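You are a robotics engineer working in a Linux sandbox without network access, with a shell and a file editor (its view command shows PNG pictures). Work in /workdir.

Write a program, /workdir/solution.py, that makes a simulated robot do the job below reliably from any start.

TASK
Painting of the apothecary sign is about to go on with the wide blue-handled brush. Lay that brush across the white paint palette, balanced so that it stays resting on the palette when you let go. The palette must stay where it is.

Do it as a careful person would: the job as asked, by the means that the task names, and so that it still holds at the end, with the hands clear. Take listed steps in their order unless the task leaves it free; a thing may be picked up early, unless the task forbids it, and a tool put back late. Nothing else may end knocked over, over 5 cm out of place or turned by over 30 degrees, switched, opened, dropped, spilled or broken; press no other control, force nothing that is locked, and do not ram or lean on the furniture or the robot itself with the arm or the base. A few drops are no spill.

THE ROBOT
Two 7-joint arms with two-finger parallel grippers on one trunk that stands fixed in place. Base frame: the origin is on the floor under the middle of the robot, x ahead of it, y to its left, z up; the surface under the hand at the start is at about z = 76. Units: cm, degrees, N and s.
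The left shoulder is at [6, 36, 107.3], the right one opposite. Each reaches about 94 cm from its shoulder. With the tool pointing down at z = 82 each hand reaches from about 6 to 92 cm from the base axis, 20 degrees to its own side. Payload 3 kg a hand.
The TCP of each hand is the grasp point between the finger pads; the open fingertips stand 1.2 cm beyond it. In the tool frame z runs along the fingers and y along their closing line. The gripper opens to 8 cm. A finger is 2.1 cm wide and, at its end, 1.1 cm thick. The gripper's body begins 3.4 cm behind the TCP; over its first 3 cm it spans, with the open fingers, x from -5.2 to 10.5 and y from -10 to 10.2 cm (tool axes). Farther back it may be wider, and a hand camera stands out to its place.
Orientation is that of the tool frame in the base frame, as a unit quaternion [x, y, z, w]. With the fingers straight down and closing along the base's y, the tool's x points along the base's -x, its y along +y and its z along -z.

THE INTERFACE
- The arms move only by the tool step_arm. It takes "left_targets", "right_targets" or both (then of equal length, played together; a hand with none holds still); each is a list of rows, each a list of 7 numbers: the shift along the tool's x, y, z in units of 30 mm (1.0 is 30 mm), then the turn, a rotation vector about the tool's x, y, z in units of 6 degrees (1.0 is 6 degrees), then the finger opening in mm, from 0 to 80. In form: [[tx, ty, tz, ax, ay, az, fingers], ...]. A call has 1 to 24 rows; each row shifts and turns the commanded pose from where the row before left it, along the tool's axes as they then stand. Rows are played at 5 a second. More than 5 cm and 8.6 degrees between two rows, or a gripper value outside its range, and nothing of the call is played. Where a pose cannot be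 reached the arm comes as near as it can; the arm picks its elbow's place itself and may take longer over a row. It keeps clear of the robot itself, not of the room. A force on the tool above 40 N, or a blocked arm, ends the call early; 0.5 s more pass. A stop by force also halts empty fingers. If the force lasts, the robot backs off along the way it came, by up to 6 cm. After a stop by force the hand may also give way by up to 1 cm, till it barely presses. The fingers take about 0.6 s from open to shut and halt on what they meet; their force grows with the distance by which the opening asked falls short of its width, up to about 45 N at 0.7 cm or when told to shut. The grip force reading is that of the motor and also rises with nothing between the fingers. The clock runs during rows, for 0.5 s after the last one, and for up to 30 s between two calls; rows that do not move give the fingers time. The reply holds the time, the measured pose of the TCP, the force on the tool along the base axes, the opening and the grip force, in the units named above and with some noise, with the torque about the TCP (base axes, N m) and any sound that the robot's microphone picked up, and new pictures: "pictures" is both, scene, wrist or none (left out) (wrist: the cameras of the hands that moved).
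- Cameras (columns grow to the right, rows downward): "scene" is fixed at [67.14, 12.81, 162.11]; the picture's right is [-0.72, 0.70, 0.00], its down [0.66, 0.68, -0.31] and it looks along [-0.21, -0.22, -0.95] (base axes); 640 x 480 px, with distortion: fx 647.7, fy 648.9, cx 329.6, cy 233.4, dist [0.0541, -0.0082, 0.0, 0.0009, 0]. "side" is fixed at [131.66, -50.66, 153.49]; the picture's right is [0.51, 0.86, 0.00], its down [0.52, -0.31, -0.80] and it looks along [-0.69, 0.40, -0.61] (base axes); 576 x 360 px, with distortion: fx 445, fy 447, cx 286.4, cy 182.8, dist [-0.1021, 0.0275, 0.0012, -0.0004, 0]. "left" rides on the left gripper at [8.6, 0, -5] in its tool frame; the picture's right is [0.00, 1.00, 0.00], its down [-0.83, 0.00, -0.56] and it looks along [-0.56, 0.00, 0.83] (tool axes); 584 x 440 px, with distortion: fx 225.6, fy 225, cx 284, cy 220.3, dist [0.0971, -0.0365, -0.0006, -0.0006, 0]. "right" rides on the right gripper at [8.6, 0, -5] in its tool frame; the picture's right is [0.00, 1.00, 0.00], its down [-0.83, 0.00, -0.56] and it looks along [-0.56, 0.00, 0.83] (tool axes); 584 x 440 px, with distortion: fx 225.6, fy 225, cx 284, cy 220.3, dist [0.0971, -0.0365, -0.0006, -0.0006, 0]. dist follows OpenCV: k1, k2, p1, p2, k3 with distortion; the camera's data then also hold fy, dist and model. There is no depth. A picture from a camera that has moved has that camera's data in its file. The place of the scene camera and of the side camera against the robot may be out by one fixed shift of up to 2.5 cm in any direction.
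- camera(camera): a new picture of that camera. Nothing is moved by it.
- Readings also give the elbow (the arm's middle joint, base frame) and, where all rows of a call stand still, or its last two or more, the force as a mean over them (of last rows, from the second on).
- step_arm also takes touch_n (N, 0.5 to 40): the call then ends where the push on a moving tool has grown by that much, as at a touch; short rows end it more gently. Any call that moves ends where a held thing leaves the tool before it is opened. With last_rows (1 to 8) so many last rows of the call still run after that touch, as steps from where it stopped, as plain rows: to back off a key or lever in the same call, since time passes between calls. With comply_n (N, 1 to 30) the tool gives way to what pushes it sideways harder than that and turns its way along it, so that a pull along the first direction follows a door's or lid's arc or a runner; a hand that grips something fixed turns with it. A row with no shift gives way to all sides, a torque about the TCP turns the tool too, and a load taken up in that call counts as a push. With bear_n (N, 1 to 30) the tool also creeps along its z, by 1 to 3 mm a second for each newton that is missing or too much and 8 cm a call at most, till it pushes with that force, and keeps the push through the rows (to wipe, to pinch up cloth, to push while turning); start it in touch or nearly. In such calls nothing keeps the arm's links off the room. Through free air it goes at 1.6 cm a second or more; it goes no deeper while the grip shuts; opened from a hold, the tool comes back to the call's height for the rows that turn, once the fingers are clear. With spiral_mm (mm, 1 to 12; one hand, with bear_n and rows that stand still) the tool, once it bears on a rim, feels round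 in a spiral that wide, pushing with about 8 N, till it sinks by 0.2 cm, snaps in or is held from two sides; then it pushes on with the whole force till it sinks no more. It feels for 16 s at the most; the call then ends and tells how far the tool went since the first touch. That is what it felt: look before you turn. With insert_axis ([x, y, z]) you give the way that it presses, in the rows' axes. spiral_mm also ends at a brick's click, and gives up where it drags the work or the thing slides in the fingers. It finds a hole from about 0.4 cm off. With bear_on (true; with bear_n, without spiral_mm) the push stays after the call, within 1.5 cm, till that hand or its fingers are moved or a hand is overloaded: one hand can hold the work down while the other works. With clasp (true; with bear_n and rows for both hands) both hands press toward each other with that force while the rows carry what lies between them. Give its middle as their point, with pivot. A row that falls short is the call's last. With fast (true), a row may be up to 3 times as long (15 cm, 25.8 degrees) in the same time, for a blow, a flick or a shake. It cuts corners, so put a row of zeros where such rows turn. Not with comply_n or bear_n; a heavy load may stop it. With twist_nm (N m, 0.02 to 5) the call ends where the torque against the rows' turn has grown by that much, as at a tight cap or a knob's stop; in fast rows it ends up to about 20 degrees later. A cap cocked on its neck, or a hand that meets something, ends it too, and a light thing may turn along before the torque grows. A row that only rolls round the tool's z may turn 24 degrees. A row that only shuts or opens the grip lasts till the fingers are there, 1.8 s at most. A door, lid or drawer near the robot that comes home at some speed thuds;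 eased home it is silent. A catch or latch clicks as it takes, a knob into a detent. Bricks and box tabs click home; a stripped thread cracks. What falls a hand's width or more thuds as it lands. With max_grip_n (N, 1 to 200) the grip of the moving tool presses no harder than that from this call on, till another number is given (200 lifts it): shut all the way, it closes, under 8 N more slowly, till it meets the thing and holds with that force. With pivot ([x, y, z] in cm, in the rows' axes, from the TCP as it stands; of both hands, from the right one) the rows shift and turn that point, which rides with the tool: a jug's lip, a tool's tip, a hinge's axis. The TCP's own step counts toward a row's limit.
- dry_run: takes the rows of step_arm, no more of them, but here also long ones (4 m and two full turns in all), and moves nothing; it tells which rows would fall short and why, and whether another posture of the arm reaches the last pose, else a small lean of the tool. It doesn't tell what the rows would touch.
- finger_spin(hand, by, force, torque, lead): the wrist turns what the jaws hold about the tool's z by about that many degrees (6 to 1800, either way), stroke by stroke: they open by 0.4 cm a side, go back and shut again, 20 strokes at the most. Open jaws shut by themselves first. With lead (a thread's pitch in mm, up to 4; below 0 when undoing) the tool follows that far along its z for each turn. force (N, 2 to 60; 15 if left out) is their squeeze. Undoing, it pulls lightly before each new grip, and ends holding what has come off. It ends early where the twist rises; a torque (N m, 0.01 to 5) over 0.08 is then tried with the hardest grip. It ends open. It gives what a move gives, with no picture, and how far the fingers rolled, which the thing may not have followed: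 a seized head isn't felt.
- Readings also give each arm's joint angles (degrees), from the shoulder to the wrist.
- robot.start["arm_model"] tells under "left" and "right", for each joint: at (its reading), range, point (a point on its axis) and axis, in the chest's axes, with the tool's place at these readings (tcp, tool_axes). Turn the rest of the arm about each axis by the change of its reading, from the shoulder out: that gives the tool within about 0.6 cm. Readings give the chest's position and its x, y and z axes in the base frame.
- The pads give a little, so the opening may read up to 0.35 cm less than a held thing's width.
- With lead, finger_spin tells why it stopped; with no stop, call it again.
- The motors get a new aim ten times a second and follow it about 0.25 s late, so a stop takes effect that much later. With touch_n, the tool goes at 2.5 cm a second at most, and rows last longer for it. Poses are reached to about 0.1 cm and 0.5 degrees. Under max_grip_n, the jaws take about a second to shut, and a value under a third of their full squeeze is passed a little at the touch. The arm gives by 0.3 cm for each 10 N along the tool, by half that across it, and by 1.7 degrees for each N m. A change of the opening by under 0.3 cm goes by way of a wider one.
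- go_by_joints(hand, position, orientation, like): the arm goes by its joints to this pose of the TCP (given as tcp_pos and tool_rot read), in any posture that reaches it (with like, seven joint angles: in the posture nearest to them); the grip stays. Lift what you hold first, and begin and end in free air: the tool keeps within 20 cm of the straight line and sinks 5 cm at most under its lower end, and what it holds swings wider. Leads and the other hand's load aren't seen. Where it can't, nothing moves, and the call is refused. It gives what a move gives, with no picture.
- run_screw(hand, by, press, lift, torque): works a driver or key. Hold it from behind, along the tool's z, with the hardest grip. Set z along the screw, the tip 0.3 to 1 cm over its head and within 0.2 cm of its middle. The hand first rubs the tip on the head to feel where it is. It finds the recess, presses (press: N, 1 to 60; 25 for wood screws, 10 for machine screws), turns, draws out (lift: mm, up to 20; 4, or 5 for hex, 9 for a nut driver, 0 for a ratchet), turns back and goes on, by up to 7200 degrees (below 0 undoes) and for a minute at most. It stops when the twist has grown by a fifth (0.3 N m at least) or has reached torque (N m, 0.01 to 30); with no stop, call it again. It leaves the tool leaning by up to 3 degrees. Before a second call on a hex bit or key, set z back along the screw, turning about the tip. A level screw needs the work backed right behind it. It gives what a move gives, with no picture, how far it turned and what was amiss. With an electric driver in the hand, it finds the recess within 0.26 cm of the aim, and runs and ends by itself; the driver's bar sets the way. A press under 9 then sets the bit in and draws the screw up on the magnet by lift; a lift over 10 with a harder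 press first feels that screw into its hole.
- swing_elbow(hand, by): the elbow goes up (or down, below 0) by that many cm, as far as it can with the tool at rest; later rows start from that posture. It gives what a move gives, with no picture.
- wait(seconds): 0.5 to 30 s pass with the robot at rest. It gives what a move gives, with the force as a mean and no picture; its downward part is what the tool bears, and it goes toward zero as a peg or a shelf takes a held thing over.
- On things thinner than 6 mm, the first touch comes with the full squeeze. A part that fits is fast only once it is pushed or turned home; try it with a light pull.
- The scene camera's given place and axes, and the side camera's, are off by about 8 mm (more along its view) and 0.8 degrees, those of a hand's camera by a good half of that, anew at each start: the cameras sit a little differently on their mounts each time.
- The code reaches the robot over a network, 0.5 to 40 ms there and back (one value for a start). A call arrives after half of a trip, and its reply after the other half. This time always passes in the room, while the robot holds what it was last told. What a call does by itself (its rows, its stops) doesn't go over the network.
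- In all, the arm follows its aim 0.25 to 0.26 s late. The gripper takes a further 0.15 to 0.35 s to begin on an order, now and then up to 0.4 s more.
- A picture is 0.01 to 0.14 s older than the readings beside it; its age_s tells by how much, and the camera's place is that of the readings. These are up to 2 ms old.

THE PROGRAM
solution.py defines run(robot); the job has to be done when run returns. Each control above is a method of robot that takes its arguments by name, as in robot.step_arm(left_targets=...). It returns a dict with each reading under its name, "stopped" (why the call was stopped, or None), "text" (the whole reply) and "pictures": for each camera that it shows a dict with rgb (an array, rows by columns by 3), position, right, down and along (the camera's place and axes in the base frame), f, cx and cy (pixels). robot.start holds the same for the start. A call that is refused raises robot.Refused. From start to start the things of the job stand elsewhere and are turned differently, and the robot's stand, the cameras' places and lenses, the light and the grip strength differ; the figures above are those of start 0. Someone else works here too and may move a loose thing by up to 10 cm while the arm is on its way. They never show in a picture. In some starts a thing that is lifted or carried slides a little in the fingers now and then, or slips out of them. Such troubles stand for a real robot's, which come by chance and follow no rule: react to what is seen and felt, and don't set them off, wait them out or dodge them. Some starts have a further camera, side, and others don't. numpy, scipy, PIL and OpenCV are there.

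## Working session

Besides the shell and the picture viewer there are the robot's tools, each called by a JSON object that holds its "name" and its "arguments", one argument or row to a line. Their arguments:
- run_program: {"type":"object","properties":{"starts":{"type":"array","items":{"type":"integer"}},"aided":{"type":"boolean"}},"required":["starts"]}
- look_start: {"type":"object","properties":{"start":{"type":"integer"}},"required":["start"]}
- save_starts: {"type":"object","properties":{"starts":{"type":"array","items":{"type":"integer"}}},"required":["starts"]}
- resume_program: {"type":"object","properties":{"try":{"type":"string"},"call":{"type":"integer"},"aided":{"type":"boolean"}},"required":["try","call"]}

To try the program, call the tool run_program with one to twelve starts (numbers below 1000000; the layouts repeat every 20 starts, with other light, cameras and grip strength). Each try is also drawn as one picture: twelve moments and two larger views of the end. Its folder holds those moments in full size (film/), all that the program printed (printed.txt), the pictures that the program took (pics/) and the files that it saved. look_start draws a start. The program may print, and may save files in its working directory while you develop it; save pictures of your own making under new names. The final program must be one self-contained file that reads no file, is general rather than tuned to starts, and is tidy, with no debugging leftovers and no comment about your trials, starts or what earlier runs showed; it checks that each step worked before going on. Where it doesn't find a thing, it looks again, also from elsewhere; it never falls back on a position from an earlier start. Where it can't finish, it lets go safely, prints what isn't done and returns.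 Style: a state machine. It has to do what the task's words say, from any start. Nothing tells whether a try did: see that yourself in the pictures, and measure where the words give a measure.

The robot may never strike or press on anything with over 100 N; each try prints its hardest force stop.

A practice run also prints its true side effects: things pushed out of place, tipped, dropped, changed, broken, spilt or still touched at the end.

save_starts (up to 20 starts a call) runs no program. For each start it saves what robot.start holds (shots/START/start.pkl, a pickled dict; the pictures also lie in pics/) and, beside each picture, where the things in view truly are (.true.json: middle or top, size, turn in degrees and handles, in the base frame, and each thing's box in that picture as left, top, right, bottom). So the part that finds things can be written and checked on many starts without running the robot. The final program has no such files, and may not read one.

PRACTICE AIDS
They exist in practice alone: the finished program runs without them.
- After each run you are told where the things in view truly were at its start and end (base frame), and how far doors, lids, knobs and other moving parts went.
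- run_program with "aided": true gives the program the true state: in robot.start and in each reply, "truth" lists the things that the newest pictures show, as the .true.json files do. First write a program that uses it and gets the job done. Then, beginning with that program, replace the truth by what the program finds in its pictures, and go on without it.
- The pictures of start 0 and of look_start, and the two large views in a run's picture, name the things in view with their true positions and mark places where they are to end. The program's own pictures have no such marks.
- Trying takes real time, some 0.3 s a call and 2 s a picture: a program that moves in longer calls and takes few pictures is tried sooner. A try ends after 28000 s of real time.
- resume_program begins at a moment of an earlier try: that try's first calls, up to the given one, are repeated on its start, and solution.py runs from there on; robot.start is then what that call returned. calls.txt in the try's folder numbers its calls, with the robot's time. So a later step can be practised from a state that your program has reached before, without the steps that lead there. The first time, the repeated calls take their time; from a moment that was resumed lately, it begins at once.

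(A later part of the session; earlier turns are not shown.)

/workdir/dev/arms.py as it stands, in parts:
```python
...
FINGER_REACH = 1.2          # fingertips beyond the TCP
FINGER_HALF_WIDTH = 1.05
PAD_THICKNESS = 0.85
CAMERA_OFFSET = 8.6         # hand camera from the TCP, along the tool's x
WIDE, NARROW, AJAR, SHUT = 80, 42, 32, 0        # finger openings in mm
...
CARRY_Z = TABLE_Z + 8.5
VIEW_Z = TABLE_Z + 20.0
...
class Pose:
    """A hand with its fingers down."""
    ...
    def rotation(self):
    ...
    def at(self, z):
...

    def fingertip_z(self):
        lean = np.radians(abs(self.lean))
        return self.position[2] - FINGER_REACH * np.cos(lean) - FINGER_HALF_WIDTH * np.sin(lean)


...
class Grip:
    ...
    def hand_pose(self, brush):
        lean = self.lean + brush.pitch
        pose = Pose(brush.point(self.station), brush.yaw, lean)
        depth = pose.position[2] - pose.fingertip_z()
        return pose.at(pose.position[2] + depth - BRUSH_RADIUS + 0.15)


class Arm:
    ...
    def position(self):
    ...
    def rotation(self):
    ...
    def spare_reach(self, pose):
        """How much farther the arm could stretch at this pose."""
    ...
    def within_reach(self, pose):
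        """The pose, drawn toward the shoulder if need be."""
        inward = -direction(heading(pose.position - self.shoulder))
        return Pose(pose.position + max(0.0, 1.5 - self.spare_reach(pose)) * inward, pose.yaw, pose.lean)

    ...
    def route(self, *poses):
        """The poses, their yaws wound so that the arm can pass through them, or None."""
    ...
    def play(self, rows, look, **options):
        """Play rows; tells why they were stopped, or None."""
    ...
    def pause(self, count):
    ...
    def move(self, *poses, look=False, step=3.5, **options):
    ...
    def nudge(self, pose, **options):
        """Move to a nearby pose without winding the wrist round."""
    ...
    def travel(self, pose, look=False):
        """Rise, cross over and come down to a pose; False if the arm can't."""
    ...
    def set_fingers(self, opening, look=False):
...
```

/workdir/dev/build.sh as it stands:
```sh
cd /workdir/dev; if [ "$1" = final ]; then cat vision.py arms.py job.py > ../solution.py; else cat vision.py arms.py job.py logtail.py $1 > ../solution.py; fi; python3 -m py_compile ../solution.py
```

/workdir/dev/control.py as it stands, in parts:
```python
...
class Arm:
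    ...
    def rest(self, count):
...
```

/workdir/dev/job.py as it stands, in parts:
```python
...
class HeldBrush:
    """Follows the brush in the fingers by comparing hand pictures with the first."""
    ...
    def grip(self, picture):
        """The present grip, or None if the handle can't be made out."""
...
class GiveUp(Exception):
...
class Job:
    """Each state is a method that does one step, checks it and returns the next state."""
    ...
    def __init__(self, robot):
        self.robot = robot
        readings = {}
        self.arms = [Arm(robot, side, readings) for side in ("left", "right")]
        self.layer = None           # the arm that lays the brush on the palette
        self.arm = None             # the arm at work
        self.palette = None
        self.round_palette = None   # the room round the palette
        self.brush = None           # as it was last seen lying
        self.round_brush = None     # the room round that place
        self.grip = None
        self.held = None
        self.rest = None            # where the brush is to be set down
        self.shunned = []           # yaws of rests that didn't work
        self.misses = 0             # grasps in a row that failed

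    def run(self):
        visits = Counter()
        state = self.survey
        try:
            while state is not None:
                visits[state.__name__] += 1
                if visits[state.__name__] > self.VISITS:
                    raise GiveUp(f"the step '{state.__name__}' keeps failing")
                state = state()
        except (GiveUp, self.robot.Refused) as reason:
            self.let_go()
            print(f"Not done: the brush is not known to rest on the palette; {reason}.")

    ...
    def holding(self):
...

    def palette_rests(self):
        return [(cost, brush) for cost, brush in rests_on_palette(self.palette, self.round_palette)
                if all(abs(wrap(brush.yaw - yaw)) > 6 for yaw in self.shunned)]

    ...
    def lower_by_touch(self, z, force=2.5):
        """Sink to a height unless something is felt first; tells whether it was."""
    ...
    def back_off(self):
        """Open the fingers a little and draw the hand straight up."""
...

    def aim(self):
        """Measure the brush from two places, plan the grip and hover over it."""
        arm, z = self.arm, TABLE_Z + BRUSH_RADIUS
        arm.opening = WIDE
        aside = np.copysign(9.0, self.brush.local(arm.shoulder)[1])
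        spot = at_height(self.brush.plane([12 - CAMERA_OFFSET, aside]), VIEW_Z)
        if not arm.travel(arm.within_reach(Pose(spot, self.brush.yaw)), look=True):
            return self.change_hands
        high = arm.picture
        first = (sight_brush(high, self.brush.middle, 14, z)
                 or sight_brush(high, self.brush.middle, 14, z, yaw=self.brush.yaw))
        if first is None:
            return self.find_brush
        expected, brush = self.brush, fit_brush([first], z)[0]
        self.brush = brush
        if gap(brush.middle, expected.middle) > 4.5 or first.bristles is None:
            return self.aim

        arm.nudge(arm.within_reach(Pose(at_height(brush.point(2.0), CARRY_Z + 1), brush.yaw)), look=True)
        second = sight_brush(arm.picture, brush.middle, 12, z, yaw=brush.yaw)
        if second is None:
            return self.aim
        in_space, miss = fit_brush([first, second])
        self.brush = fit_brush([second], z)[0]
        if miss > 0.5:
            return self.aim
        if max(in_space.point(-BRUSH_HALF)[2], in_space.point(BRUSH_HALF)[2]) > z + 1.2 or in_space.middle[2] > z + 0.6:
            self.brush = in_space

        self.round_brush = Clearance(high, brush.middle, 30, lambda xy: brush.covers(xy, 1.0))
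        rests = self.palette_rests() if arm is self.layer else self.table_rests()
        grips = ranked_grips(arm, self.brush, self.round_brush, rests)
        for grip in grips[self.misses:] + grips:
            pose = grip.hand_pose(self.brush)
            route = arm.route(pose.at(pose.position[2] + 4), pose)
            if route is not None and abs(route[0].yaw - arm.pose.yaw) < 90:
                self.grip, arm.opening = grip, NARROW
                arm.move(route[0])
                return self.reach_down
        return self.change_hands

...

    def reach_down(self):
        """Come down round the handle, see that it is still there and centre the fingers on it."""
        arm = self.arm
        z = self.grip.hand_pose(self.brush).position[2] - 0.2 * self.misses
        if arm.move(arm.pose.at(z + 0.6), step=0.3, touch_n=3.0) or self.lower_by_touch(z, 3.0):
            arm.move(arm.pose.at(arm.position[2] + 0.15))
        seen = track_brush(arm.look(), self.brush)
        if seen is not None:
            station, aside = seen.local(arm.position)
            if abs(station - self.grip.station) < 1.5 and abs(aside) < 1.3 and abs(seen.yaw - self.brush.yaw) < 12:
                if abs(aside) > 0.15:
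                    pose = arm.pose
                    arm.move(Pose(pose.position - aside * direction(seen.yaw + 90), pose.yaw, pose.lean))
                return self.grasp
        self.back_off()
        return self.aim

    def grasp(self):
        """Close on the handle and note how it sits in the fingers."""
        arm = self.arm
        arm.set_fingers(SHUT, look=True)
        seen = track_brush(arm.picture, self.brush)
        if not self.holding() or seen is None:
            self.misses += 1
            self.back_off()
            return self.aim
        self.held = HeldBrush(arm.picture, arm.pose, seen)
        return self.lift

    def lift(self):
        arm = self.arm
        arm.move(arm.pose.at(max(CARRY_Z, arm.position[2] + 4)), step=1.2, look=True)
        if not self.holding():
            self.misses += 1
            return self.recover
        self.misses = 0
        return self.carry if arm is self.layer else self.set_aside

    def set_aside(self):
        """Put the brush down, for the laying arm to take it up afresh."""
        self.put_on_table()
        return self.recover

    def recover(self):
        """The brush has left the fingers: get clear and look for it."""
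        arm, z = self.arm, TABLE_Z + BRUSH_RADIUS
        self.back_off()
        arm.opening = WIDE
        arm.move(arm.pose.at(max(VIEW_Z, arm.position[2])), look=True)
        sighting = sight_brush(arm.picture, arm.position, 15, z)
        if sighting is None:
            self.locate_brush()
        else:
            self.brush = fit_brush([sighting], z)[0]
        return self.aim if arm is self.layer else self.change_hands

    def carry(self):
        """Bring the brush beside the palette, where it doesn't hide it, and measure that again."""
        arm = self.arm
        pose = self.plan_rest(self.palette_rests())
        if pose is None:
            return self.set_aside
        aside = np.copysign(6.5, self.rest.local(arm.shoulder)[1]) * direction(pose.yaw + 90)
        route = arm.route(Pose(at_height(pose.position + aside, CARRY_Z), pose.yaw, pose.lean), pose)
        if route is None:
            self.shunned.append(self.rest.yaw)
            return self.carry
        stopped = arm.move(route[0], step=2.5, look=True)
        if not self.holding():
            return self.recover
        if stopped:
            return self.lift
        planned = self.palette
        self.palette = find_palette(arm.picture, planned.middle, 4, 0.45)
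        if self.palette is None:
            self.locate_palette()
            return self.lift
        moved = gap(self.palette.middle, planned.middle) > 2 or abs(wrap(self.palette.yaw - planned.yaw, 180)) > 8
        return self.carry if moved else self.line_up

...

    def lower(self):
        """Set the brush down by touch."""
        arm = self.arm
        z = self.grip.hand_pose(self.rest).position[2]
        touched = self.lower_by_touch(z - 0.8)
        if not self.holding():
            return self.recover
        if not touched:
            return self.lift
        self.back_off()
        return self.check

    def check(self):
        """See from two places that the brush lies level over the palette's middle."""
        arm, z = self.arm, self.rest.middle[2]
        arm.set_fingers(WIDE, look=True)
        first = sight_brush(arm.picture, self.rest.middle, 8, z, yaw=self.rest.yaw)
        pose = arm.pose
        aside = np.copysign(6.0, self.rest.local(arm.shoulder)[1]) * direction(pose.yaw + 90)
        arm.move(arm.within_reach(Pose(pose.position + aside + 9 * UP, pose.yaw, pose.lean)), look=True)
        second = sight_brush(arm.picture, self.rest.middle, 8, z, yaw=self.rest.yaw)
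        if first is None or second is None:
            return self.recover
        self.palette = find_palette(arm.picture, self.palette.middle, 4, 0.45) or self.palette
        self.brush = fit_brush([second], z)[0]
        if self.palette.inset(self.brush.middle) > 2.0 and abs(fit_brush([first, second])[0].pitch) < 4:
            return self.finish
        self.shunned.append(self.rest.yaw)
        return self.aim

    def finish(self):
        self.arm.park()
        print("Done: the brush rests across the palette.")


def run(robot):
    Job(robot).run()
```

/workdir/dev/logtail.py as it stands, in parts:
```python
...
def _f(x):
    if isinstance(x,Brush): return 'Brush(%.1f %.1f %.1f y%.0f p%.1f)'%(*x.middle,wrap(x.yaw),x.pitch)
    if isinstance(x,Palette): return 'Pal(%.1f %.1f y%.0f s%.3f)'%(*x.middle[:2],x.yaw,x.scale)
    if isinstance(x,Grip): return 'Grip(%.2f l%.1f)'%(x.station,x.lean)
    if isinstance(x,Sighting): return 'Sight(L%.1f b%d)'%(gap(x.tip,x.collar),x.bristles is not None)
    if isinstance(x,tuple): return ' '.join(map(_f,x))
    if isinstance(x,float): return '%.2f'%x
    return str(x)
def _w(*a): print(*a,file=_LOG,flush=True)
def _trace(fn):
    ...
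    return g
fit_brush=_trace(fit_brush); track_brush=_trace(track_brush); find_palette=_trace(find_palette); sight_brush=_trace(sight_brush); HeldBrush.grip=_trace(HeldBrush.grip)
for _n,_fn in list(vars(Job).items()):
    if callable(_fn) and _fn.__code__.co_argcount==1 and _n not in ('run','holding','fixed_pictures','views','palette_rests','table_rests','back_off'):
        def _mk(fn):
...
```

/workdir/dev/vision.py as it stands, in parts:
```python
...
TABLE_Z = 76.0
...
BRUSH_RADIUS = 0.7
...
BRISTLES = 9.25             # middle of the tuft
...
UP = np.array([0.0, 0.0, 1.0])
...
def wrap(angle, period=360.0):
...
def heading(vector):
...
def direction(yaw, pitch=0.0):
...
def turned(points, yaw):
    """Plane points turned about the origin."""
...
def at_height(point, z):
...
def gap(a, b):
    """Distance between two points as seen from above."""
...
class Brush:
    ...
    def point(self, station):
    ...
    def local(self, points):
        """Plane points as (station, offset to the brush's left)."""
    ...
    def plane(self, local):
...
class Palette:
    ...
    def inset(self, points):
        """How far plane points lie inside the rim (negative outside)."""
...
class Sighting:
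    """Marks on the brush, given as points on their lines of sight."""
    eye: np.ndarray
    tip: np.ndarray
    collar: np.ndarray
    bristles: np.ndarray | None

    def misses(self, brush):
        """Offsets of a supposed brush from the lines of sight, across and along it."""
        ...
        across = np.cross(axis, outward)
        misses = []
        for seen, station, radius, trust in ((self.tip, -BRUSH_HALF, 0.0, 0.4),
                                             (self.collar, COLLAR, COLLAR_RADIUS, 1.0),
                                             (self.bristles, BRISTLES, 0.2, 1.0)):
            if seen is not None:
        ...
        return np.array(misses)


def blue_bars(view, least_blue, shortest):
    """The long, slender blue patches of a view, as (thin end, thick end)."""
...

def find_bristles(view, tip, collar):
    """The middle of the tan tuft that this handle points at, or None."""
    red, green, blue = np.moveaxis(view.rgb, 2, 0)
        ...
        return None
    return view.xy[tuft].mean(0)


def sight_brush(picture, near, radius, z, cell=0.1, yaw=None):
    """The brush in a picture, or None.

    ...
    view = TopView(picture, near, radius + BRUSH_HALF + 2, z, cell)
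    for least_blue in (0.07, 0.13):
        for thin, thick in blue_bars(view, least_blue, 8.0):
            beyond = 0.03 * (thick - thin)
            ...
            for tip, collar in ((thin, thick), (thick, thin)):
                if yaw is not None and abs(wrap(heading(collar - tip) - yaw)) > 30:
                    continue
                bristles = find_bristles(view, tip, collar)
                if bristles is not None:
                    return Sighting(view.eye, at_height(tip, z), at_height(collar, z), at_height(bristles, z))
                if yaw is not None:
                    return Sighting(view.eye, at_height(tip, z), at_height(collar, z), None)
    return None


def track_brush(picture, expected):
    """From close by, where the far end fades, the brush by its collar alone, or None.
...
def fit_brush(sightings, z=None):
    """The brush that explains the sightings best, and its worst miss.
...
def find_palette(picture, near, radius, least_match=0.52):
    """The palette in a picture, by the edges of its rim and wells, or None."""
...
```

```bash
cd /workdir/dev; python3 - <<'E'
def edit(f,pairs):
    s=open(f).read()
    for a,b in pairs:
        assert s.count(a)==1,a
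        s=s.replace(a,b)
    open(f,'w').write(s)
edit('vision.py',[
('''    bristles: np.ndarray | None

''','''    tuft: np.ndarray | None     # all its points

    def roll(self):
        """How far the brush's left edge is tipped up; seen endwise, that slants the tuft."""
        yaw = heading(self.collar - self.tip)
        station, aside = turned(self.tuft[:, :2], -yaw).T
        slant = np.polyfit(aside, station, 1)[0]
        sight = self.tuft.mean(0) - self.eye
        along, across = turned(sight[:2], -yaw) / -sight[2]
        return float(np.degrees(np.arctan(slant / (along - slant * across))))

'''),
('''        misses = []
        for seen''','''        bristles = None if self.tuft is None else self.tuft.mean(0)
        misses = []
        for seen'''),
("(self.bristles, BRISTLES, 0.2, 1.0)","(bristles, BRISTLES, 0.2, 1.0)"),
('''def find_bristles(view, tip, collar):
    """The middle of the tan tuft that this handle points at, or None."""''','''def find_tuft(view, tip, collar):
    """The points of the tan tuft of bristles that this handle points at, or None."""'''),
("    return view.xy[tuft].mean(0)\n","    return np.c_[view.xy[tuft], np.full(tuft.sum(), view.z)]\n"),
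('''    for least_blue in (0.07, 0.13):
        for thin, thick in blue_bars(view, least_blue, 8.0):''','''    by_yaw = None
    for least_blue in (0.07, 0.13):
        for thin, thick in blue_bars(view, least_blue, 8.0):'''),
('''                if yaw is not None and abs(wrap(heading(collar - tip) - yaw)) > 30:
                    continue
                bristles = find_bristles(view, tip, collar)
                if bristles is not None:
                    return Sighting(view.eye, at_height(tip, z), at_height(collar, z), at_height(bristles, z))
                if yaw is not None:
                    return Sighting(view.eye, at_height(tip, z), at_height(collar, z), None)
    return None
''','''                sighting = Sighting(view.eye, at_height(tip, z), at_height(collar, z), find_tuft(view, tip, collar))
                if sighting.tuft is not None:
                    return sighting
                if by_yaw is None and yaw is not None and abs(wrap(heading(collar - tip) - yaw)) < 30:
                    by_yaw = sighting
    return by_yaw
'''),
])
edit('arms.py',[
('''FINGER_HALF_WIDTH = 1.05
''','''FINGER_HALF_WIDTH = 1.05
FINGER_CLEARANCE = 0.2      # kept between the fingertips and what the brush lies on
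'''),
('''    def fingertip_z(self):
        lean = np.radians(abs(self.lean))
        return self.position[2] - FINGER_REACH * np.cos(lean) - FINGER_HALF_WIDTH * np.sin(lean)
''','''    def with_fingertips_at(self, z):
        lean = np.radians(abs(self.lean))
        return self.at(z + FINGER_REACH * np.cos(lean) + FINGER_HALF_WIDTH * np.sin(lean))

    def shifted(self, offset):
        return Pose(self.position + offset, self.yaw, self.lean)
'''),
('''        lean = self.lean + brush.pitch
        pose = Pose(brush.point(self.station), brush.yaw, lean)
        depth = pose.position[2] - pose.fingertip_z()
        return pose.at(pose.position[2] + depth - BRUSH_RADIUS + 0.15)
''','''        pose = Pose(brush.point(self.station), brush.yaw, self.lean + brush.pitch)
        return pose.with_fingertips_at(pose.position[2] - BRUSH_RADIUS + FINGER_CLEARANCE)
'''),
("        return Pose(pose.position + max(0.0, 1.5 - self.spare_reach(pose)) * inward, pose.yaw, pose.lean)",
 "        return pose.shifted(max(0.0, 1.5 - self.spare_reach(pose)) * inward)"),
])
s=open('job.py').read()
def between(a,b,new):
    global s
    i=s.index(a); j=s.index(b,i); s=s[:i]+new+s[j:]
between("    def aim(self):","        arm.nudge(arm.within_reach(Pose(at_height(brush.point(2.0)",'''    def aim(self):
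        """Measure the brush from two places, plan the grip and hover over it."""
        arm, z = self.arm, TABLE_Z + BRUSH_RADIUS
        if not self.look_from_aside():
            return self.change_hands
        high = arm.picture
        first = sight_brush(high, self.brush.middle, 14, z, yaw=self.brush.yaw)
        if first is None:
            return self.find_brush
        expected, brush = self.brush, fit_brush([first], z)[0]
        self.brush = brush
        if gap(brush.middle, expected.middle) > 4.5:
            return self.aim

''')
between("    def reach_down(self):","    def set_aside(self):",'''    def reach_down(self):
        """Come down round the handle, see that it is still there and centre the fingers on it."""
        arm = self.arm
        by_feel = self.failures >= 2
        z = self.grip.hand_pose(self.brush).position[2]
        if arm.move(arm.pose.at(z + 0.6), step=0.3, touch_n=3.0) or self.lower_by_touch(z - 0.8 * by_feel):
            z = arm.position[2] + FINGER_CLEARANCE
            arm.move(arm.pose.at(z))
        seen = track_brush(arm.look(), self.brush)
        if seen is None:
            return self.grasp if by_feel else self.retry
        station, aside = seen.local(arm.position)
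        if abs(station - self.grip.station) > 1.5 or abs(aside) > 1.3 or abs(seen.yaw - self.brush.yaw) > 12:
            return self.retry
        too_low = 0.0 if by_feel else max(0.0, z - arm.position[2])
        if abs(aside) > 0.15 or too_low > 0.07:
            arm.move(arm.pose.shifted(too_low * UP - aside * direction(seen.yaw + 90)))
        return self.grasp

    def grasp(self):
        """Close on the handle and note how it sits in the fingers."""
        arm = self.arm
        arm.set_fingers(SHUT, look=True)
        if not self.holding():
            return self.retry
        self.held = HeldBrush(arm.picture, arm.pose, track_brush(arm.picture, self.brush) or self.brush)
        return self.lift

    def retry(self):
        self.failures += 1
        self.back_off()
        return self.aim

    def lift(self):
        arm = self.arm
        arm.move(arm.pose.at(max(CARRY_Z, arm.position[2] + 4)), step=1.2, look=True)
        if not self.holding():
            self.failures += 1
            return self.recover
        self.failures = 0
        return self.carry if arm is self.layer else self.set_aside

''')
between("    def lower(self):","    def finish(self):",'''    def lower(self):
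        """Set the brush down by touch and let go."""
        arm = self.arm
        z = self.grip.hand_pose(self.rest).position[2]
        touched = self.lower_by_touch(z - 0.8)
        if touched and self.holding() and arm.position[2] > z + 0.4:
            touched = self.lower_by_touch(z - 0.8)
        if not self.holding():
            return self.recover
        if not touched:
            return self.lift
        self.back_off()
        self.brush = self.rest
        return self.check

    def check(self):
        """See from aside and from one end that the brush lies level and flat over the palette's middle."""
        arm, z = self.arm, self.rest.middle[2]
        self.look_from_aside()
        first = sight_brush(arm.picture, self.brush.middle, 8, z, yaw=self.brush.yaw)
        palette = find_palette(arm.picture, self.palette.middle, 4, 0.45) or self.palette
        if gap(palette.middle, self.palette.middle) > 2:
            raise GiveUp("the palette has shifted")
        station, lean = (10.0, 0.0) if self.brush.local(arm.shoulder)[0] > 0 else (-4.0, 30.0)
        arm.nudge(arm.within_reach(Pose(at_height(self.brush.point(station), CARRY_Z + 3), self.brush.yaw, lean)),
                  look=True)
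        second = sight_brush(arm.picture, self.brush.middle, 8, z, yaw=self.brush.yaw)
        if first is None or second is None:
            return self.recover
        self.brush = fit_brush([second], z)[0]
        if palette.inset(fit_brush([first], z)[0].middle) < 2.0 or abs(fit_brush([first, second])[0].pitch) > 4:
            self.shunned.append(self.rest.yaw)
            return self.aim
        self.roll = 0.0 if second.tuft is None else second.roll()
        return self.flatten if abs(self.roll) > 18 and self.visits["flatten"] < 3 else self.finish

    def flatten(self):
        """Roll the brush onto its flat side under the shut fingertips."""
        arm = self.arm
        over = self.grip.hand_pose(self.brush).with_fingertips_at(self.brush.middle[2] + BRUSH_RADIUS)
        arm.opening = SHUT
        arm.nudge(over.shifted(4 * UP))
        if not arm.nudge(over.shifted(0.8 * UP), step=0.3, touch_n=3.0) and self.lower_by_touch(over.position[2] - 0.5):
            stroke = 2 * BRUSH_RADIUS * np.radians(np.clip(self.roll, -36, 36))
            arm.move(arm.pose.shifted(stroke * direction(self.brush.yaw + 90)), step=0.1, bear_n=1.5)
        arm.move(arm.pose.at(CARRY_Z), step=1.0)
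        return self.check

''')
open('job.py','w').write(s)
edit('job.py',[
("        self.misses = 0             # grasps in a row that failed\n","        self.roll = 0.0             # of the brush on the palette\n        self.failures = 0           # of picks in a row\n        self.visits = Counter()\n"),
("        visits = Counter()\n        state = self.survey","        state = self.survey"),
('''                visits[state.__name__] += 1
                if visits[state.__name__] > self.VISITS:''','''                self.visits[state.__name__] += 1
                if self.visits[state.__name__] > self.VISITS:'''),
("grips[self.misses:] + grips","grips[max(0, self.failures - 1):] + grips"),
('''    def palette_rests(self):''','''    def look_from_aside(self):
        """Take a hand picture of the brush from high up and to one side; False if the arm can't."""
        arm, brush = self.arm, self.brush
        arm.opening = WIDE
        spot = brush.plane([12 - CAMERA_OFFSET, np.copysign(9.0, brush.local(arm.shoulder)[1])])
        return arm.travel(arm.within_reach(Pose(at_height(spot, VIEW_Z), brush.yaw)), look=True)

    def palette_rests(self):'''),
("sight_brush(arm.picture, arm.position, 15, z)","sight_brush(arm.picture, arm.position, 15, z, yaw=arm.pose.yaw)"),
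("arm.route(Pose(at_height(pose.position + aside, CARRY_Z), pose.yaw, pose.lean), pose)","arm.route(pose.shifted(aside).at(CARRY_Z), pose)"),
])
edit('logtail.py',[("x.bristles is not None","x.tuft is not None"),("fit_brush=_trace(fit_brush);","Sighting.roll=_trace(Sighting.roll); fit_brush=_trace(fit_brush);"),("'back_off')","'back_off','look_from_aside')")])
edit('ls.py',[("    if B:","    print('    rolls',re.findall(r' roll (\\S+)',L),end='')\n    if B:")])
E
sh build.sh
```

```text
(no output)
```

{"name": "run_program", "arguments": {
  "starts": [48,43,54,44],
  "aided": true
}}

```text
start 48: the program ran to its end; ended at 99 s after 59 calls; force stops 0; side effects: none; picture: runs/010_start48/film.png
truly, at the start (base frame, cm): varnish brush middle [55.4, -3.8, 76.7], turned 11.0 degrees; paint palette middle [81.0, -15.4, 76.6], turned 85.0 degrees; tube cap middle [54.8, 14.2, 78.4], turned 93.0 degrees; lamp black paint tube middle [63.1, 14.6, 77.3], turned 93.0 degrees; tube cap middle [55.3, 24.5, 78.4], turned 87.0 degrees; antique gold paint tube middle [63.6, 24.0, 77.3], turned 87.0 degrees; tube cap middle [54.3, 31.3, 78.4], turned 92.0 degrees; copper paint tube middle [62.6, 31.7, 77.3], turned 92.0 degrees; terry rag middle [65.7, -17.0, 76.9]; tube cap middle [54.8, 40.0, 78.4], turned 90.0 degrees; olive green paint tube middle [63.1, 40.0, 77.3], turned 90.0 degrees; apothecary sign middle [73.6, -41.1, 76.6], turned -90.0 degrees; detail brush middle [83.0, 31.0, 76.3], turned -86.0 degrees; felt sheet middle [76.0, -41.7, 76.1]; felt scrap middle [84.0, -1.4, 77.2]; flat paint brush middle [58.8, -59.6, 76.7], turned 63.0 degrees
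truly, at the end (base frame, cm): varnish brush middle [80.9, -15.7, 77.9], turned -39.0 degrees; paint palette middle [81.0, -15.4, 76.6], turned 85.0 degrees; tube cap middle [54.8, 40.0, 78.4], turned 90.0 degrees; tube cap middle [54.3, 31.3, 78.4], turned 92.0 degrees; olive green paint tube middle [63.1, 40.0, 77.3], turned 90.0 degrees; tube cap middle [55.3, 24.5, 78.4], turned 87.0 degrees; copper paint tube middle [62.6, 31.7, 77.3], turned 92.0 degrees; flat paint brush middle [58.8, -59.6, 76.7], turned 63.0 degrees; antique gold paint tube middle [63.6, 24.0, 77.3], turned 87.0 degrees; tube cap middle [62.7, -62.5, 78.4], turned 92.0 degrees; tube cap middle [54.8, 14.2, 78.4], turned 93.0 degrees; apothecary sign middle [73.6, -41.1, 76.6], turned -90.0 degrees; lamp black paint tube middle [63.1, 14.6, 77.3], turned 93.0 degrees; pearl grey paint tube middle [71.0, -62.3, 77.3], turned 92.0 degrees; felt sheet middle [76.0, -41.7, 76.1]; terry rag middle [65.7, -17.0, 76.9]
Done: the brush rests across the palette.

start 43: the program ran to its end; ended at 59 s after 31 calls; force stops 0; side effects: none; picture: runs/010_start43/film.png
truly, at the start (base frame, cm): varnish brush middle [56.6, 9.7, 76.7], turned -169.0 degrees; paint palette middle [79.3, -8.8, 76.6], turned -90.0 degrees; tube cap middle [54.8, 19.2, 78.4], turned 93.0 degrees; tube cap middle [55.3, 29.5, 78.4], turned 87.0 degrees; lamp black paint tube middle [63.1, 19.6, 77.3], turned 93.0 degrees; tube cap middle [54.3, 36.3, 78.4], turned 92.0 degrees; antique gold paint tube middle [63.6, 29.0, 77.3], turned 87.0 degrees; copper paint tube middle [62.6, 36.7, 77.3], turned 92.0 degrees; terry rag middle [65.7, -12.0, 76.9]; tube cap middle [54.8, 45.0, 78.4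], turned 90.0 degrees; olive green paint tube middle [63.1, 45.0, 77.3], turned 90.0 degrees; apothecary sign middle [73.6, -36.1, 76.6], turned -90.0 degrees; felt sheet middle [76.0, -36.7, 76.1]; flat paint brush middle [58.8, -54.6, 76.7], turned 63.0 degrees; felt scrap middle [84.0, 3.6, 77.2]; detail brush middle [83.0, 36.0, 76.3], turned -86.0 degrees
truly, at the end (base frame, cm): varnish brush middle [79.1, -8.9, 77.9], turned -44.0 degrees; paint palette middle [79.3, -8.8, 76.6], turned -90.0 degrees; tube cap middle [54.8, 45.0, 78.4], turned 90.0 degrees; tube cap middle [54.3, 36.3, 78.4], turned 92.0 degrees; tube cap middle [55.3, 29.5, 78.4], turned 87.0 degrees; olive green paint tube middle [63.1, 45.0, 77.3], turned 90.0 degrees; copper paint tube middle [62.6, 36.7, 77.3], turned 92.0 degrees; flat paint brush middle [58.8, -54.6, 76.7], turned 63.0 degrees; antique gold paint tube middle [63.6, 29.0, 77.3], turned 87.0 degrees; tube cap middle [62.7, -57.5, 78.4], turned 92.0 degrees; tube cap middle [54.8, 19.2, 78.4], turned 93.0 degrees; lamp black paint tube middle [63.1, 19.6, 77.3], turned 93.0 degrees; apothecary sign middle [73.6, -36.1, 76.6], turned -90.0 degrees; pearl grey paint tube middle [71.0, -57.3, 77.3], turned 92.0 degrees; felt sheet middle [76.0, -36.7, 76.1]
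Done: the brush rests across the palette.

start 54: the program ran to its end; ended at 80 s after 45 calls; force stops 0; side effects: none; picture: runs/010_start54/film.png
truly, at the start (base frame, cm): varnish brush middle [52.4, -9.1, 76.7], turned 64.0 degrees; paint palette middle [79.3, -13.8, 76.6], turned -90.0 degrees; lamp black paint tube middle [63.1, 14.6, 77.3], turned 93.0 degrees; tube cap middle [54.8, 14.2, 78.4], turned 93.0 degrees; antique gold paint tube middle [63.6, 24.0, 77.3], turned 87.0 degrees; tube cap middle [55.3, 24.5, 78.4], turned 87.0 degrees; tube cap middle [54.3, 31.3, 78.4], turned 92.0 degrees; copper paint tube middle [62.6, 31.7, 77.3], turned 92.0 degrees; terry rag middle [65.7, -17.0, 76.9]; felt scrap middle [84.0, -1.3, 77.2]; olive green paint tube middle [63.1, 40.0, 77.3], turned 90.0 degrees; apothecary sign middle [73.6, -41.1, 76.6], turned -90.0 degrees; tube cap middle [54.8, 40.0, 78.4], turned 90.0 degrees; detail brush middle [83.0, 31.0, 76.3], turned -86.0 degrees; felt sheet middle [76.1, -41.7, 76.1]; flat paint brush middle [58.8, -59.6, 76.7], turned 63.0 degrees
truly, at the end (base frame, cm): varnish brush middle [79.0, -14.2, 77.9], turned -41.0 degrees; paint palette middle [79.3, -13.8, 76.6], turned -90.0 degrees; tube cap middle [54.8, 40.0, 78.4], turned 90.0 degrees; tube cap middle [54.3, 31.3, 78.4], turned 92.0 degrees; olive green paint tube middle [63.1, 40.0, 77.3], turned 90.0 degrees; tube cap middle [55.3, 24.5, 78.4], turned 87.0 degrees; copper paint tube middle [62.6, 31.7, 77.3], turned 92.0 degrees; flat paint brush middle [58.8, -59.6, 76.7], turned 63.0 degrees; antique gold paint tube middle [63.6, 24.0, 77.3], turned 87.0 degrees; tube cap middle [62.7, -62.5, 78.4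], turned 92.0 degrees; apothecary sign middle [73.6, -41.1, 76.6], turned -90.0 degrees; tube cap middle [54.8, 14.2, 78.4], turned 93.0 degrees; pearl grey paint tube middle [71.0, -62.3, 77.3], turned 92.0 degrees; lamp black paint tube middle [63.1, 14.6, 77.3], turned 93.0 degrees; felt sheet middle [76.1, -41.7, 76.1]; terry rag middle [65.7, -17.0, 76.9]
Done: the brush rests across the palette.

start 44: the program ran to its end; ended at 54 s after 30 calls; force stops 0; side effects: none; picture: runs/010_start44/film.png
truly, at the start (base frame, cm): varnish brush middle [53.3, -2.0, 76.7], turned 175.0 degrees; paint palette middle [74.3, -8.8, 76.6], turned -90.0 degrees; tube cap middle [49.8, 19.2, 78.4], turned 93.0 degrees; tube cap middle [50.3, 29.5, 78.4], turned 87.0 degrees; lamp black paint tube middle [58.1, 19.6, 77.3], turned 93.0 degrees; antique gold paint tube middle [58.6, 29.0, 77.3], turned 87.0 degrees; terry rag middle [60.7, -12.0, 76.9]; tube cap middle [49.3, 36.3, 78.4], turned 92.0 degrees; apothecary sign middle [68.6, -36.1, 76.6], turned -90.0 degrees; copper paint tube middle [57.6, 36.7, 77.3], turned 92.0 degrees; felt sheet middle [71.0, -36.7, 76.1]; tube cap middle [49.8, 45.0, 78.4], turned 90.0 degrees; olive green paint tube middle [58.1, 45.0, 77.3], turned 90.0 degrees; flat paint brush middle [53.8, -54.6, 76.7], turned 63.0 degrees; tube cap middle [57.7, -57.5, 78.4], turned 92.0 degrees; detail brush middle [78.0, 36.0, 76.3], turned -86.0 degrees
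truly, at the end (base frame, cm): varnish brush middle [74.2, -8.8, 77.9], turned 133.0 degrees; paint palette middle [74.3, -8.8, 76.6], turned -90.0 degrees; tube cap middle [49.8, 45.0, 78.4], turned 90.0 degrees; tube cap middle [49.3, 36.3, 78.4], turned 92.0 degrees; tube cap middle [50.3, 29.5, 78.4], turned 87.0 degrees; olive green paint tube middle [58.1, 45.0, 77.3], turned 90.0 degrees; copper paint tube middle [57.6, 36.7, 77.3], turned 92.0 degrees; flat paint brush middle [53.8, -54.6, 76.7], turned 63.0 degrees; antique gold paint tube middle [58.6, 29.0, 77.3], turned 87.0 degrees; tube cap middle [57.7, -57.5, 78.4], turned 92.0 degrees; tube cap middle [49.8, 19.2, 78.4], turned 93.0 degrees; apothecary sign middle [68.6, -36.1, 76.6], turned -90.0 degrees; pearl grey paint tube middle [66.0, -57.3, 77.3], turned 92.0 degrees; lamp black paint tube middle [58.1, 19.6, 77.3], turned 93.0 degrees; felt sheet middle [71.0, -36.7, 76.1]; terry rag middle [60.7, -12.0, 76.9]
Done: the brush rests across the palette.
```

```bash
cd /workdir/dev; python3 ls.py 010; sed -n '/STATE check/,$p' ../runs/010_start48/log.txt | cut -c1-180;  sed -n '/STATE check/,$p' ../runs/010_start44/log.txt | cut -c1-180
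```

```text
43 aim reac gras lift carr line lowe chec fini ['-2.00 l0.0']
    rolls ['1.68']    end [-0.2 -0.1  1.3] -44.0 tilt 0 | held 1.27 t0 2.6 -0. 0.7 ; 1.27 t0 2.6 -0. 0.7 ; 1.26 t10 2.6 0. 0.7 ; 1.26 t11 2.6 0. 0.7 F 27.1
44 aim reac gras lift carr line lowe chec fini ['-2.00 l0.0']
    rolls ['1.31']    end [-0.1  0.   1.3] 133.0 tilt 0 | held 1.26 t0 2.1 -0. 0.6 ; 1.26 t0 2.1 0. 0.7 ; 1.26 t0 2.1 -0.1 0.6 ; 1.26 t0 2. 0. 0.6 F 36.7
48 aim reac retr aim aim reac gras lift reco aim reac gras lift carr line lowe chec fini ['-2.00 l0.0', '-1.00 l0.0']
    rolls ['2.76']    end [-0.1 -0.3  1.3] -39.0 tilt 0 | held 1.27 t0 2.3 -0. 0.7 ; 1.28 t0 1.3 -0. 0.7 ; 1.27 t0 1.3 0. 0.7 ; 1.22 t12 1.4 0. 0.7 ; 1.22 t16 1.3 -0. 0.7 F 35.9
    ! 3] q7 -141.3 w 0.0 27.9 fz 0.5 | B [60.7, -3.1, 76.7] 11.0 0 ft[76.0, 77.4] in tool [ 1.6 -0.1  7.8] row 8 (right hand): the held thing left the tool 
54 aim reac retr aim aim reac gras lift carr line lowe chec fini ['-2.00 l0.0']
    rolls ['7.28']    end [-0.3 -0.4  1.3] -41.0 tilt 0 | held 1.3 t0 2. 0. 0.8 ; 1.3 t0 2. -0. 0.8 ; 1.27 t17 2.1 0. 0.8 ; 1.27 t17 2. 0. 0.8 F 22.5
STATE check Grip(-1.10 l0.0) Brush(80.8 -15.4 77.9 y-40 p0.0)
  #53 87.7 r [79.93, -14.58, 95.92] q7 -117.1 w 8.01 0.1 fz 0.4   
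  #55 89.4 r [77.79, -24.59, 96.06] q7 -122.9 w 8.01 0.0 fz -1.2 | B [80.9, -15.7, 77.9] -39.0 0 ft[77.2, 78.6] in tool [-3.3 -8.9 18.1]  
       sight_brush Sight(L11.0 b1)
       find_palette Pal(80.9 -15.4 y-40 s1.011)
  #56 91.9 r [77.68, -12.72, 87.47] q7 -86.7 w 8.01 0.1 fz 0.4 | B [80.9, -15.7, 77.9] -39.0 0 ft[77.2, 78.6] in tool [-0.9  0.3 10.5]  
       sight_brush Sight(L11.2 b1)
       fit_brush Brush(80.7 -15.5 77.9 y-39 p0.0) 0.10
       fit_brush Brush(80.7 -15.6 77.9 y-40 p0.0) 0.05
       fit_brush Brush(80.7 -15.5 77.7 y-40 p0.2) 0.06
       roll 2.76
STATE finish Grip(-1.10 l0.0) Brush(80.8 -15.4 77.9 y-40 p0.0)
  #57 94.2 r [77.79, -12.75, 106.05] q7 -99.5 w 8.01 0.2 fz -0.1   
  #59 99.4 r [43.88, -41.92, 106.05] q7 -7.0 w 8.01 0.1 fz 0.7   
STATE check Grip(-1.81 l0.4) Brush(74.3 -8.9 77.9 y133 p0.0)
  #24 44.0 r [75.5, -10.29, 95.95] q7 67.5 w 8.01 0.0 fz 0.1   
  #26 45.7 r [65.28, -12.52, 95.9] q7 69.1 w 8.01 0.2 fz -0.2 | B [74.2, -8.8, 77.9] 133.0 0 ft[77.2, 78.6] in tool [-3.3  9.2 18. ]  
       sight_brush Sight(L10.8 b1)
       find_palette Pal(74.2 -8.8 y-36 s0.995)
  #27 48.2 r [67.51, -1.58, 87.65] q7 76.9 w 8.01 0.2 fz -0.9 | B [74.2, -8.8, 77.9] 133.0 0 ft[77.2, 78.6] in tool [-9.9 -0.1  9.7]  
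       sight_brush Sight(L10.1 b1)
       fit_brush Brush(74.3 -8.8 77.9 y133 p0.0) 0.10
       fit_brush Brush(74.3 -8.9 77.9 y133 p0.0) 0.12
       fit_brush Brush(74.4 -8.9 77.7 y133 p0.6) 0.07
       roll 1.31
STATE finish Grip(-1.81 l0.4) Brush(74.3 -8.9 77.9 y133 p0.0)
  #28 50.5 r [67.63, -1.6, 106.04] q7 76.6 w 8.01 0.0 fz -0.2   
  #30 54.4 r [44.15, -42.01, 106.02] q7 -1.6 w 8.01 0.1 fz -0.5   
```

```bash
cd /workdir/dev; cat > hook_roll.py <<'E'

import random as _r
_orig_lower=Job.lower
def lower(self):
    if _S.get('did'): return _orig_lower(self)
    _S['did']=1; arm=self.arm; sg=_r.choice((-1,1)); _w('HOOK roll',sg)
    R=Rotation.from_rotvec(sg*7*direction(arm.pose.yaw),degrees=True); ax=arm.rotation.inv().apply(direction(arm.pose.yaw))*sg*7/6
    arm.play([[0,0,0,*ax.tolist(),0]]*4+arm.pause(2),False)
    dn=arm.rotation.inv().apply([0,0,-0.08/3]).tolist()
    arm.play([[*dn,0,0,0,0]]*24,False,touch_n=2.5)
    arm.play([[*(-3*np.array(dn)).tolist(),0,0,0,0]]+arm.pause(2),False)
    arm.set_fingers(24)
    arm.play([[*(-12*np.array(dn)).tolist(),0,0,0,24]]*6+[[0,0,0,*(-ax).tolist(),24]]*4+arm.pause(2),True)
    self.brush=self.rest
    return self.check
Job.lower=lower
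E
sh build.sh hook_roll.py
```

```text
(no output)
```

{"name": "run_program", "arguments": {
  "starts": [55,56,57,61],
  "aided": true
}}

```text
start 55: the program ran to its end; ended at 115 s after 60 calls; force stops 0; side effects: none; picture: runs/011_start55/film.png
truly, at the start (base frame, cm): varnish brush middle [62.6, 8.5, 76.7], turned -171.0 degrees; paint palette middle [79.3, -3.8, 76.6], turned -90.0 degrees; tube cap middle [54.8, 24.2, 78.4], turned 93.0 degrees; tube cap middle [55.3, 34.5, 78.4], turned 87.0 degrees; lamp black paint tube middle [63.1, 24.6, 77.3], turned 93.0 degrees; antique gold paint tube middle [63.6, 34.0, 77.3], turned 87.0 degrees; tube cap middle [54.3, 41.3, 78.4], turned 92.0 degrees; terry rag middle [65.7, -7.0, 76.9]; copper paint tube middle [62.6, 41.7, 77.3], turned 92.0 degrees; tube cap middle [54.8, 50.0, 78.4], turned 90.0 degrees; apothecary sign middle [73.6, -31.1, 76.6], turned -90.0 degrees; olive green paint tube middle [63.1, 50.0, 77.3], turned 90.0 degrees; felt sheet middle [76.0, -31.7, 76.1]; flat paint brush middle [58.8, -49.6, 76.7], turned 63.0 degrees
truly, at the end (base frame, cm): varnish brush middle [80.0, -2.8, 77.9], turned -36.0 degrees; paint palette middle [79.1, -4.0, 76.6], turned -90.0 degrees; tube cap middle [54.3, 41.3, 78.4], turned 92.0 degrees; tube cap middle [54.8, 50.0, 78.4], turned 90.0 degrees; tube cap middle [55.3, 34.5, 78.4], turned 87.0 degrees; copper paint tube middle [62.6, 41.7, 77.3], turned 92.0 degrees; flat paint brush middle [58.8, -49.6, 76.7], turned 63.0 degrees; tube cap middle [54.8, 24.2, 78.4], turned 93.0 degrees; olive green paint tube middle [63.1, 50.0, 77.3], turned 90.0 degrees; tube cap middle [62.7, -52.5, 78.4], turned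 92.0 degrees; antique gold paint tube middle [63.6, 34.0, 77.3], turned 87.0 degrees; lamp black paint tube middle [63.1, 24.6, 77.3], turned 93.0 degrees; pearl grey paint tube middle [71.0, -52.3, 77.3], turned 92.0 degrees; apothecary sign middle [73.6, -31.1, 76.6], turned -90.0 degrees
Done: the brush rests across the palette.

start 56: the program ran to its end; ended at 124 s after 66 calls; force stops 0; side effects: none; picture: runs/011_start56/film.png
truly, at the start (base frame, cm): varnish brush middle [50.8, 2.5, 76.7], turned 84.0 degrees; paint palette middle [74.3, -8.8, 76.6], turned -90.0 degrees; antique gold paint tube middle [58.6, 29.0, 77.3], turned 87.0 degrees; lamp black paint tube middle [58.1, 19.6, 77.3], turned 93.0 degrees; copper paint tube middle [57.6, 36.7, 77.3], turned 92.0 degrees; tube cap middle [50.3, 29.5, 78.4], turned 87.0 degrees; tube cap middle [49.8, 19.2, 78.4], turned 93.0 degrees; tube cap middle [49.3, 36.3, 78.4], turned 92.0 degrees; detail brush middle [78.0, 36.0, 76.3], turned -86.0 degrees; olive green paint tube middle [58.1, 45.0, 77.3], turned 90.0 degrees; tube cap middle [49.8, 45.0, 78.4], turned 90.0 degrees; terry rag middle [60.7, -12.0, 76.9]; apothecary sign middle [68.6, -36.1, 76.6], turned -90.0 degrees; stirring stick middle [87.5, 38.0, 76.1], turned -84.0 degrees; mixing cup middle [92.0, 20.0, 79.5], turned -90.0 degrees; felt sheet middle [71.0, -36.7, 76.1]
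truly, at the end (base frame, cm): varnish brush middle [72.8, -10.2, 77.9], turned -38.0 degrees; paint palette middle [74.4, -8.6, 76.6], turned -90.0 degrees; tube cap middle [49.8, 45.0, 78.4], turned 90.0 degrees; tube cap middle [49.3, 36.3, 78.4], turned 92.0 degrees; tube cap middle [50.3, 29.5, 78.4], turned 87.0 degrees; olive green paint tube middle [58.1, 45.0, 77.3], turned 90.0 degrees; copper paint tube middle [57.6, 36.7, 77.3], turned 92.0 degrees; flat paint brush middle [53.8, -54.6, 76.7], turned 63.0 degrees; antique gold paint tube middle [58.6, 29.0, 77.3], turned 87.0 degrees; tube cap middle [57.7, -57.5, 78.4], turned 92.0 degrees; tube cap middle [49.8, 19.2, 78.4], turned 93.0 degrees; apothecary sign middle [68.6, -36.1, 76.6], turned -90.0 degrees; pearl grey paint tube middle [66.0, -57.3, 77.3], turned 92.0 degrees; lamp black paint tube middle [58.1, 19.6, 77.3], turned 93.0 degrees; felt sheet middle [71.0, -36.7, 76.1]
Done: the brush rests across the palette.

start 57: the program ran to its end; ended at 69 s after 43 calls; force stops 0; side effects: none; picture: runs/011_start57/film.png
truly, at the start (base frame, cm): varnish brush middle [59.9, 6.9, 76.7], turned -178.0 degrees; paint palette middle [79.2, -10.5, 76.6], turned 173.0 degrees; tube cap middle [54.8, 19.2, 78.4], turned 93.0 degrees; tube cap middle [55.3, 29.5, 78.4], turned 87.0 degrees; lamp black paint tube middle [63.1, 19.6, 77.3], turned 93.0 degrees; antique gold paint tube middle [63.6, 29.0, 77.3], turned 87.0 degrees; tube cap middle [54.3, 36.3, 78.4], turned 92.0 degrees; copper paint tube middle [62.6, 36.7, 77.3], turned 92.0 degrees; terry rag middle [65.7, -12.0, 76.9]; tube cap middle [54.8, 45.0, 78.4], turned 90.0 degrees; olive green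 paint tube middle [63.1, 45.0, 77.3], turned 90.0 degrees; apothecary sign middle [73.6, -36.1, 76.6], turned -90.0 degrees; felt sheet middle [76.0, -36.7, 76.1]; detail brush middle [83.0, 36.0, 76.3], turned -86.0 degrees; flat paint brush middle [58.8, -54.6, 76.7], turned 63.0 degrees; felt scrap middle [84.0, 3.6, 77.2]
truly, at the end (base frame, cm): varnish brush middle [78.4, -10.2, 77.9], turned 130.0 degrees; paint palette middle [79.2, -10.5, 76.6], turned 173.0 degrees; dragonfly middle [90.8, -5.0, 76.2], turned -90.0 degrees; terry rag middle [65.7, -12.0, 76.9]; letter c middle [94.2, -14.5, 76.2], turned -90.0 degrees; long full garland middle [94.7, -9.2, 76.2], turned -90.0 degrees; lattice medallion middle [92.1, -20.4, 76.2], turned -90.0 degrees; felt scrap middle [84.0, 3.6, 77.2]; letter a middle [94.4, -19.6, 76.2], turned -90.0 degrees; long slender garland middle [96.6, -7.5, 76.2], turned -90.0 degrees; short garland with two curls middle [97.5, -12.2, 76.2], turned -90.0 degrees; letter y middle [93.6, -23.1, 76.2], turned -90.0 degrees; short garland with one curl middle [97.8, -7.8, 76.2], turned -89.0 degrees; letter q middle [96.4, -19.7, 76.2], turned -90.0 degrees; corner ornament middle [94.0, 1.0, 76.2], turned -90.0 degrees; letter l middle [96.0, -22.9, 76.2], turned -90.0 degrees
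The hand could not be withdrawn: row 1 steps farther than a row can; nothing moved
Not done: the brush is not known to rest on the palette; row 1 steps farther than a row can; nothing moved.

start 61: the program ran to its end; ended at 156 s after 88 calls; force stops 0; side effects: none; picture: runs/011_start61/film.png
truly, at the start (base frame, cm): varnish brush middle [56.0, -3.5, 76.7], turned -88.0 degrees; paint palette middle [84.3, -8.8, 76.6], turned -90.0 degrees; tube cap middle [59.8, 19.2, 78.4], turned 93.0 degrees; lamp black paint tube middle [68.1, 19.6, 77.3], turned 93.0 degrees; tube cap middle [60.3, 29.5, 78.4], turned 87.0 degrees; antique gold paint tube middle [68.6, 29.0, 77.3], turned 87.0 degrees; tube cap middle [59.3, 36.3, 78.4], turned 92.0 degrees; copper paint tube middle [67.6, 36.6, 77.3], turned 92.0 degrees; terry rag middle [70.7, -12.0, 76.9]; tube cap middle [59.8, 45.0, 78.4], turned 90.0 degrees; olive green paint tube middle [68.1, 45.0, 77.3], turned 90.0 degrees; apothecary sign middle [78.6, -36.1, 76.6], turned -90.0 degrees; flat paint brush middle [63.8, -54.6, 76.7], turned 63.0 degrees; felt sheet middle [81.0, -36.7, 76.1]; detail brush middle [88.0, 36.0, 76.3], turned -86.0 degrees; felt scrap middle [89.0, 3.6, 77.2]
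truly, at the end (base frame, cm): varnish brush middle [84.6, -8.0, 77.9], turned -41.0 degrees; paint palette middle [84.3, -8.8, 76.6], turned -90.0 degrees; tube cap middle [59.8, 45.0, 78.4], turned 90.0 degrees; tube cap middle [59.3, 36.3, 78.4], turned 92.0 degrees; tube cap middle [60.3, 29.5, 78.4], turned 87.0 degrees; copper paint tube middle [67.6, 36.6, 77.3], turned 92.0 degrees; olive green paint tube middle [68.1, 45.0, 77.3], turned 90.0 degrees; flat paint brush middle [63.8, -54.6, 76.7], turned 63.0 degrees; tube cap middle [59.8, 19.2, 78.4], turned 93.0 degrees; antique gold paint tube middle [68.6, 29.0, 77.3], turned 87.0 degrees; tube cap middle [67.7, -57.5, 78.4], turned 92.0 degrees; lamp black paint tube middle [68.1, 19.6, 77.3], turned 93.0 degrees; pearl grey paint tube middle [76.0, -57.3, 77.3], turned 92.0 degrees; apothecary sign middle [78.6, -36.1, 76.6], turned -90.0 degrees
Done: the brush rests across the palette.
```

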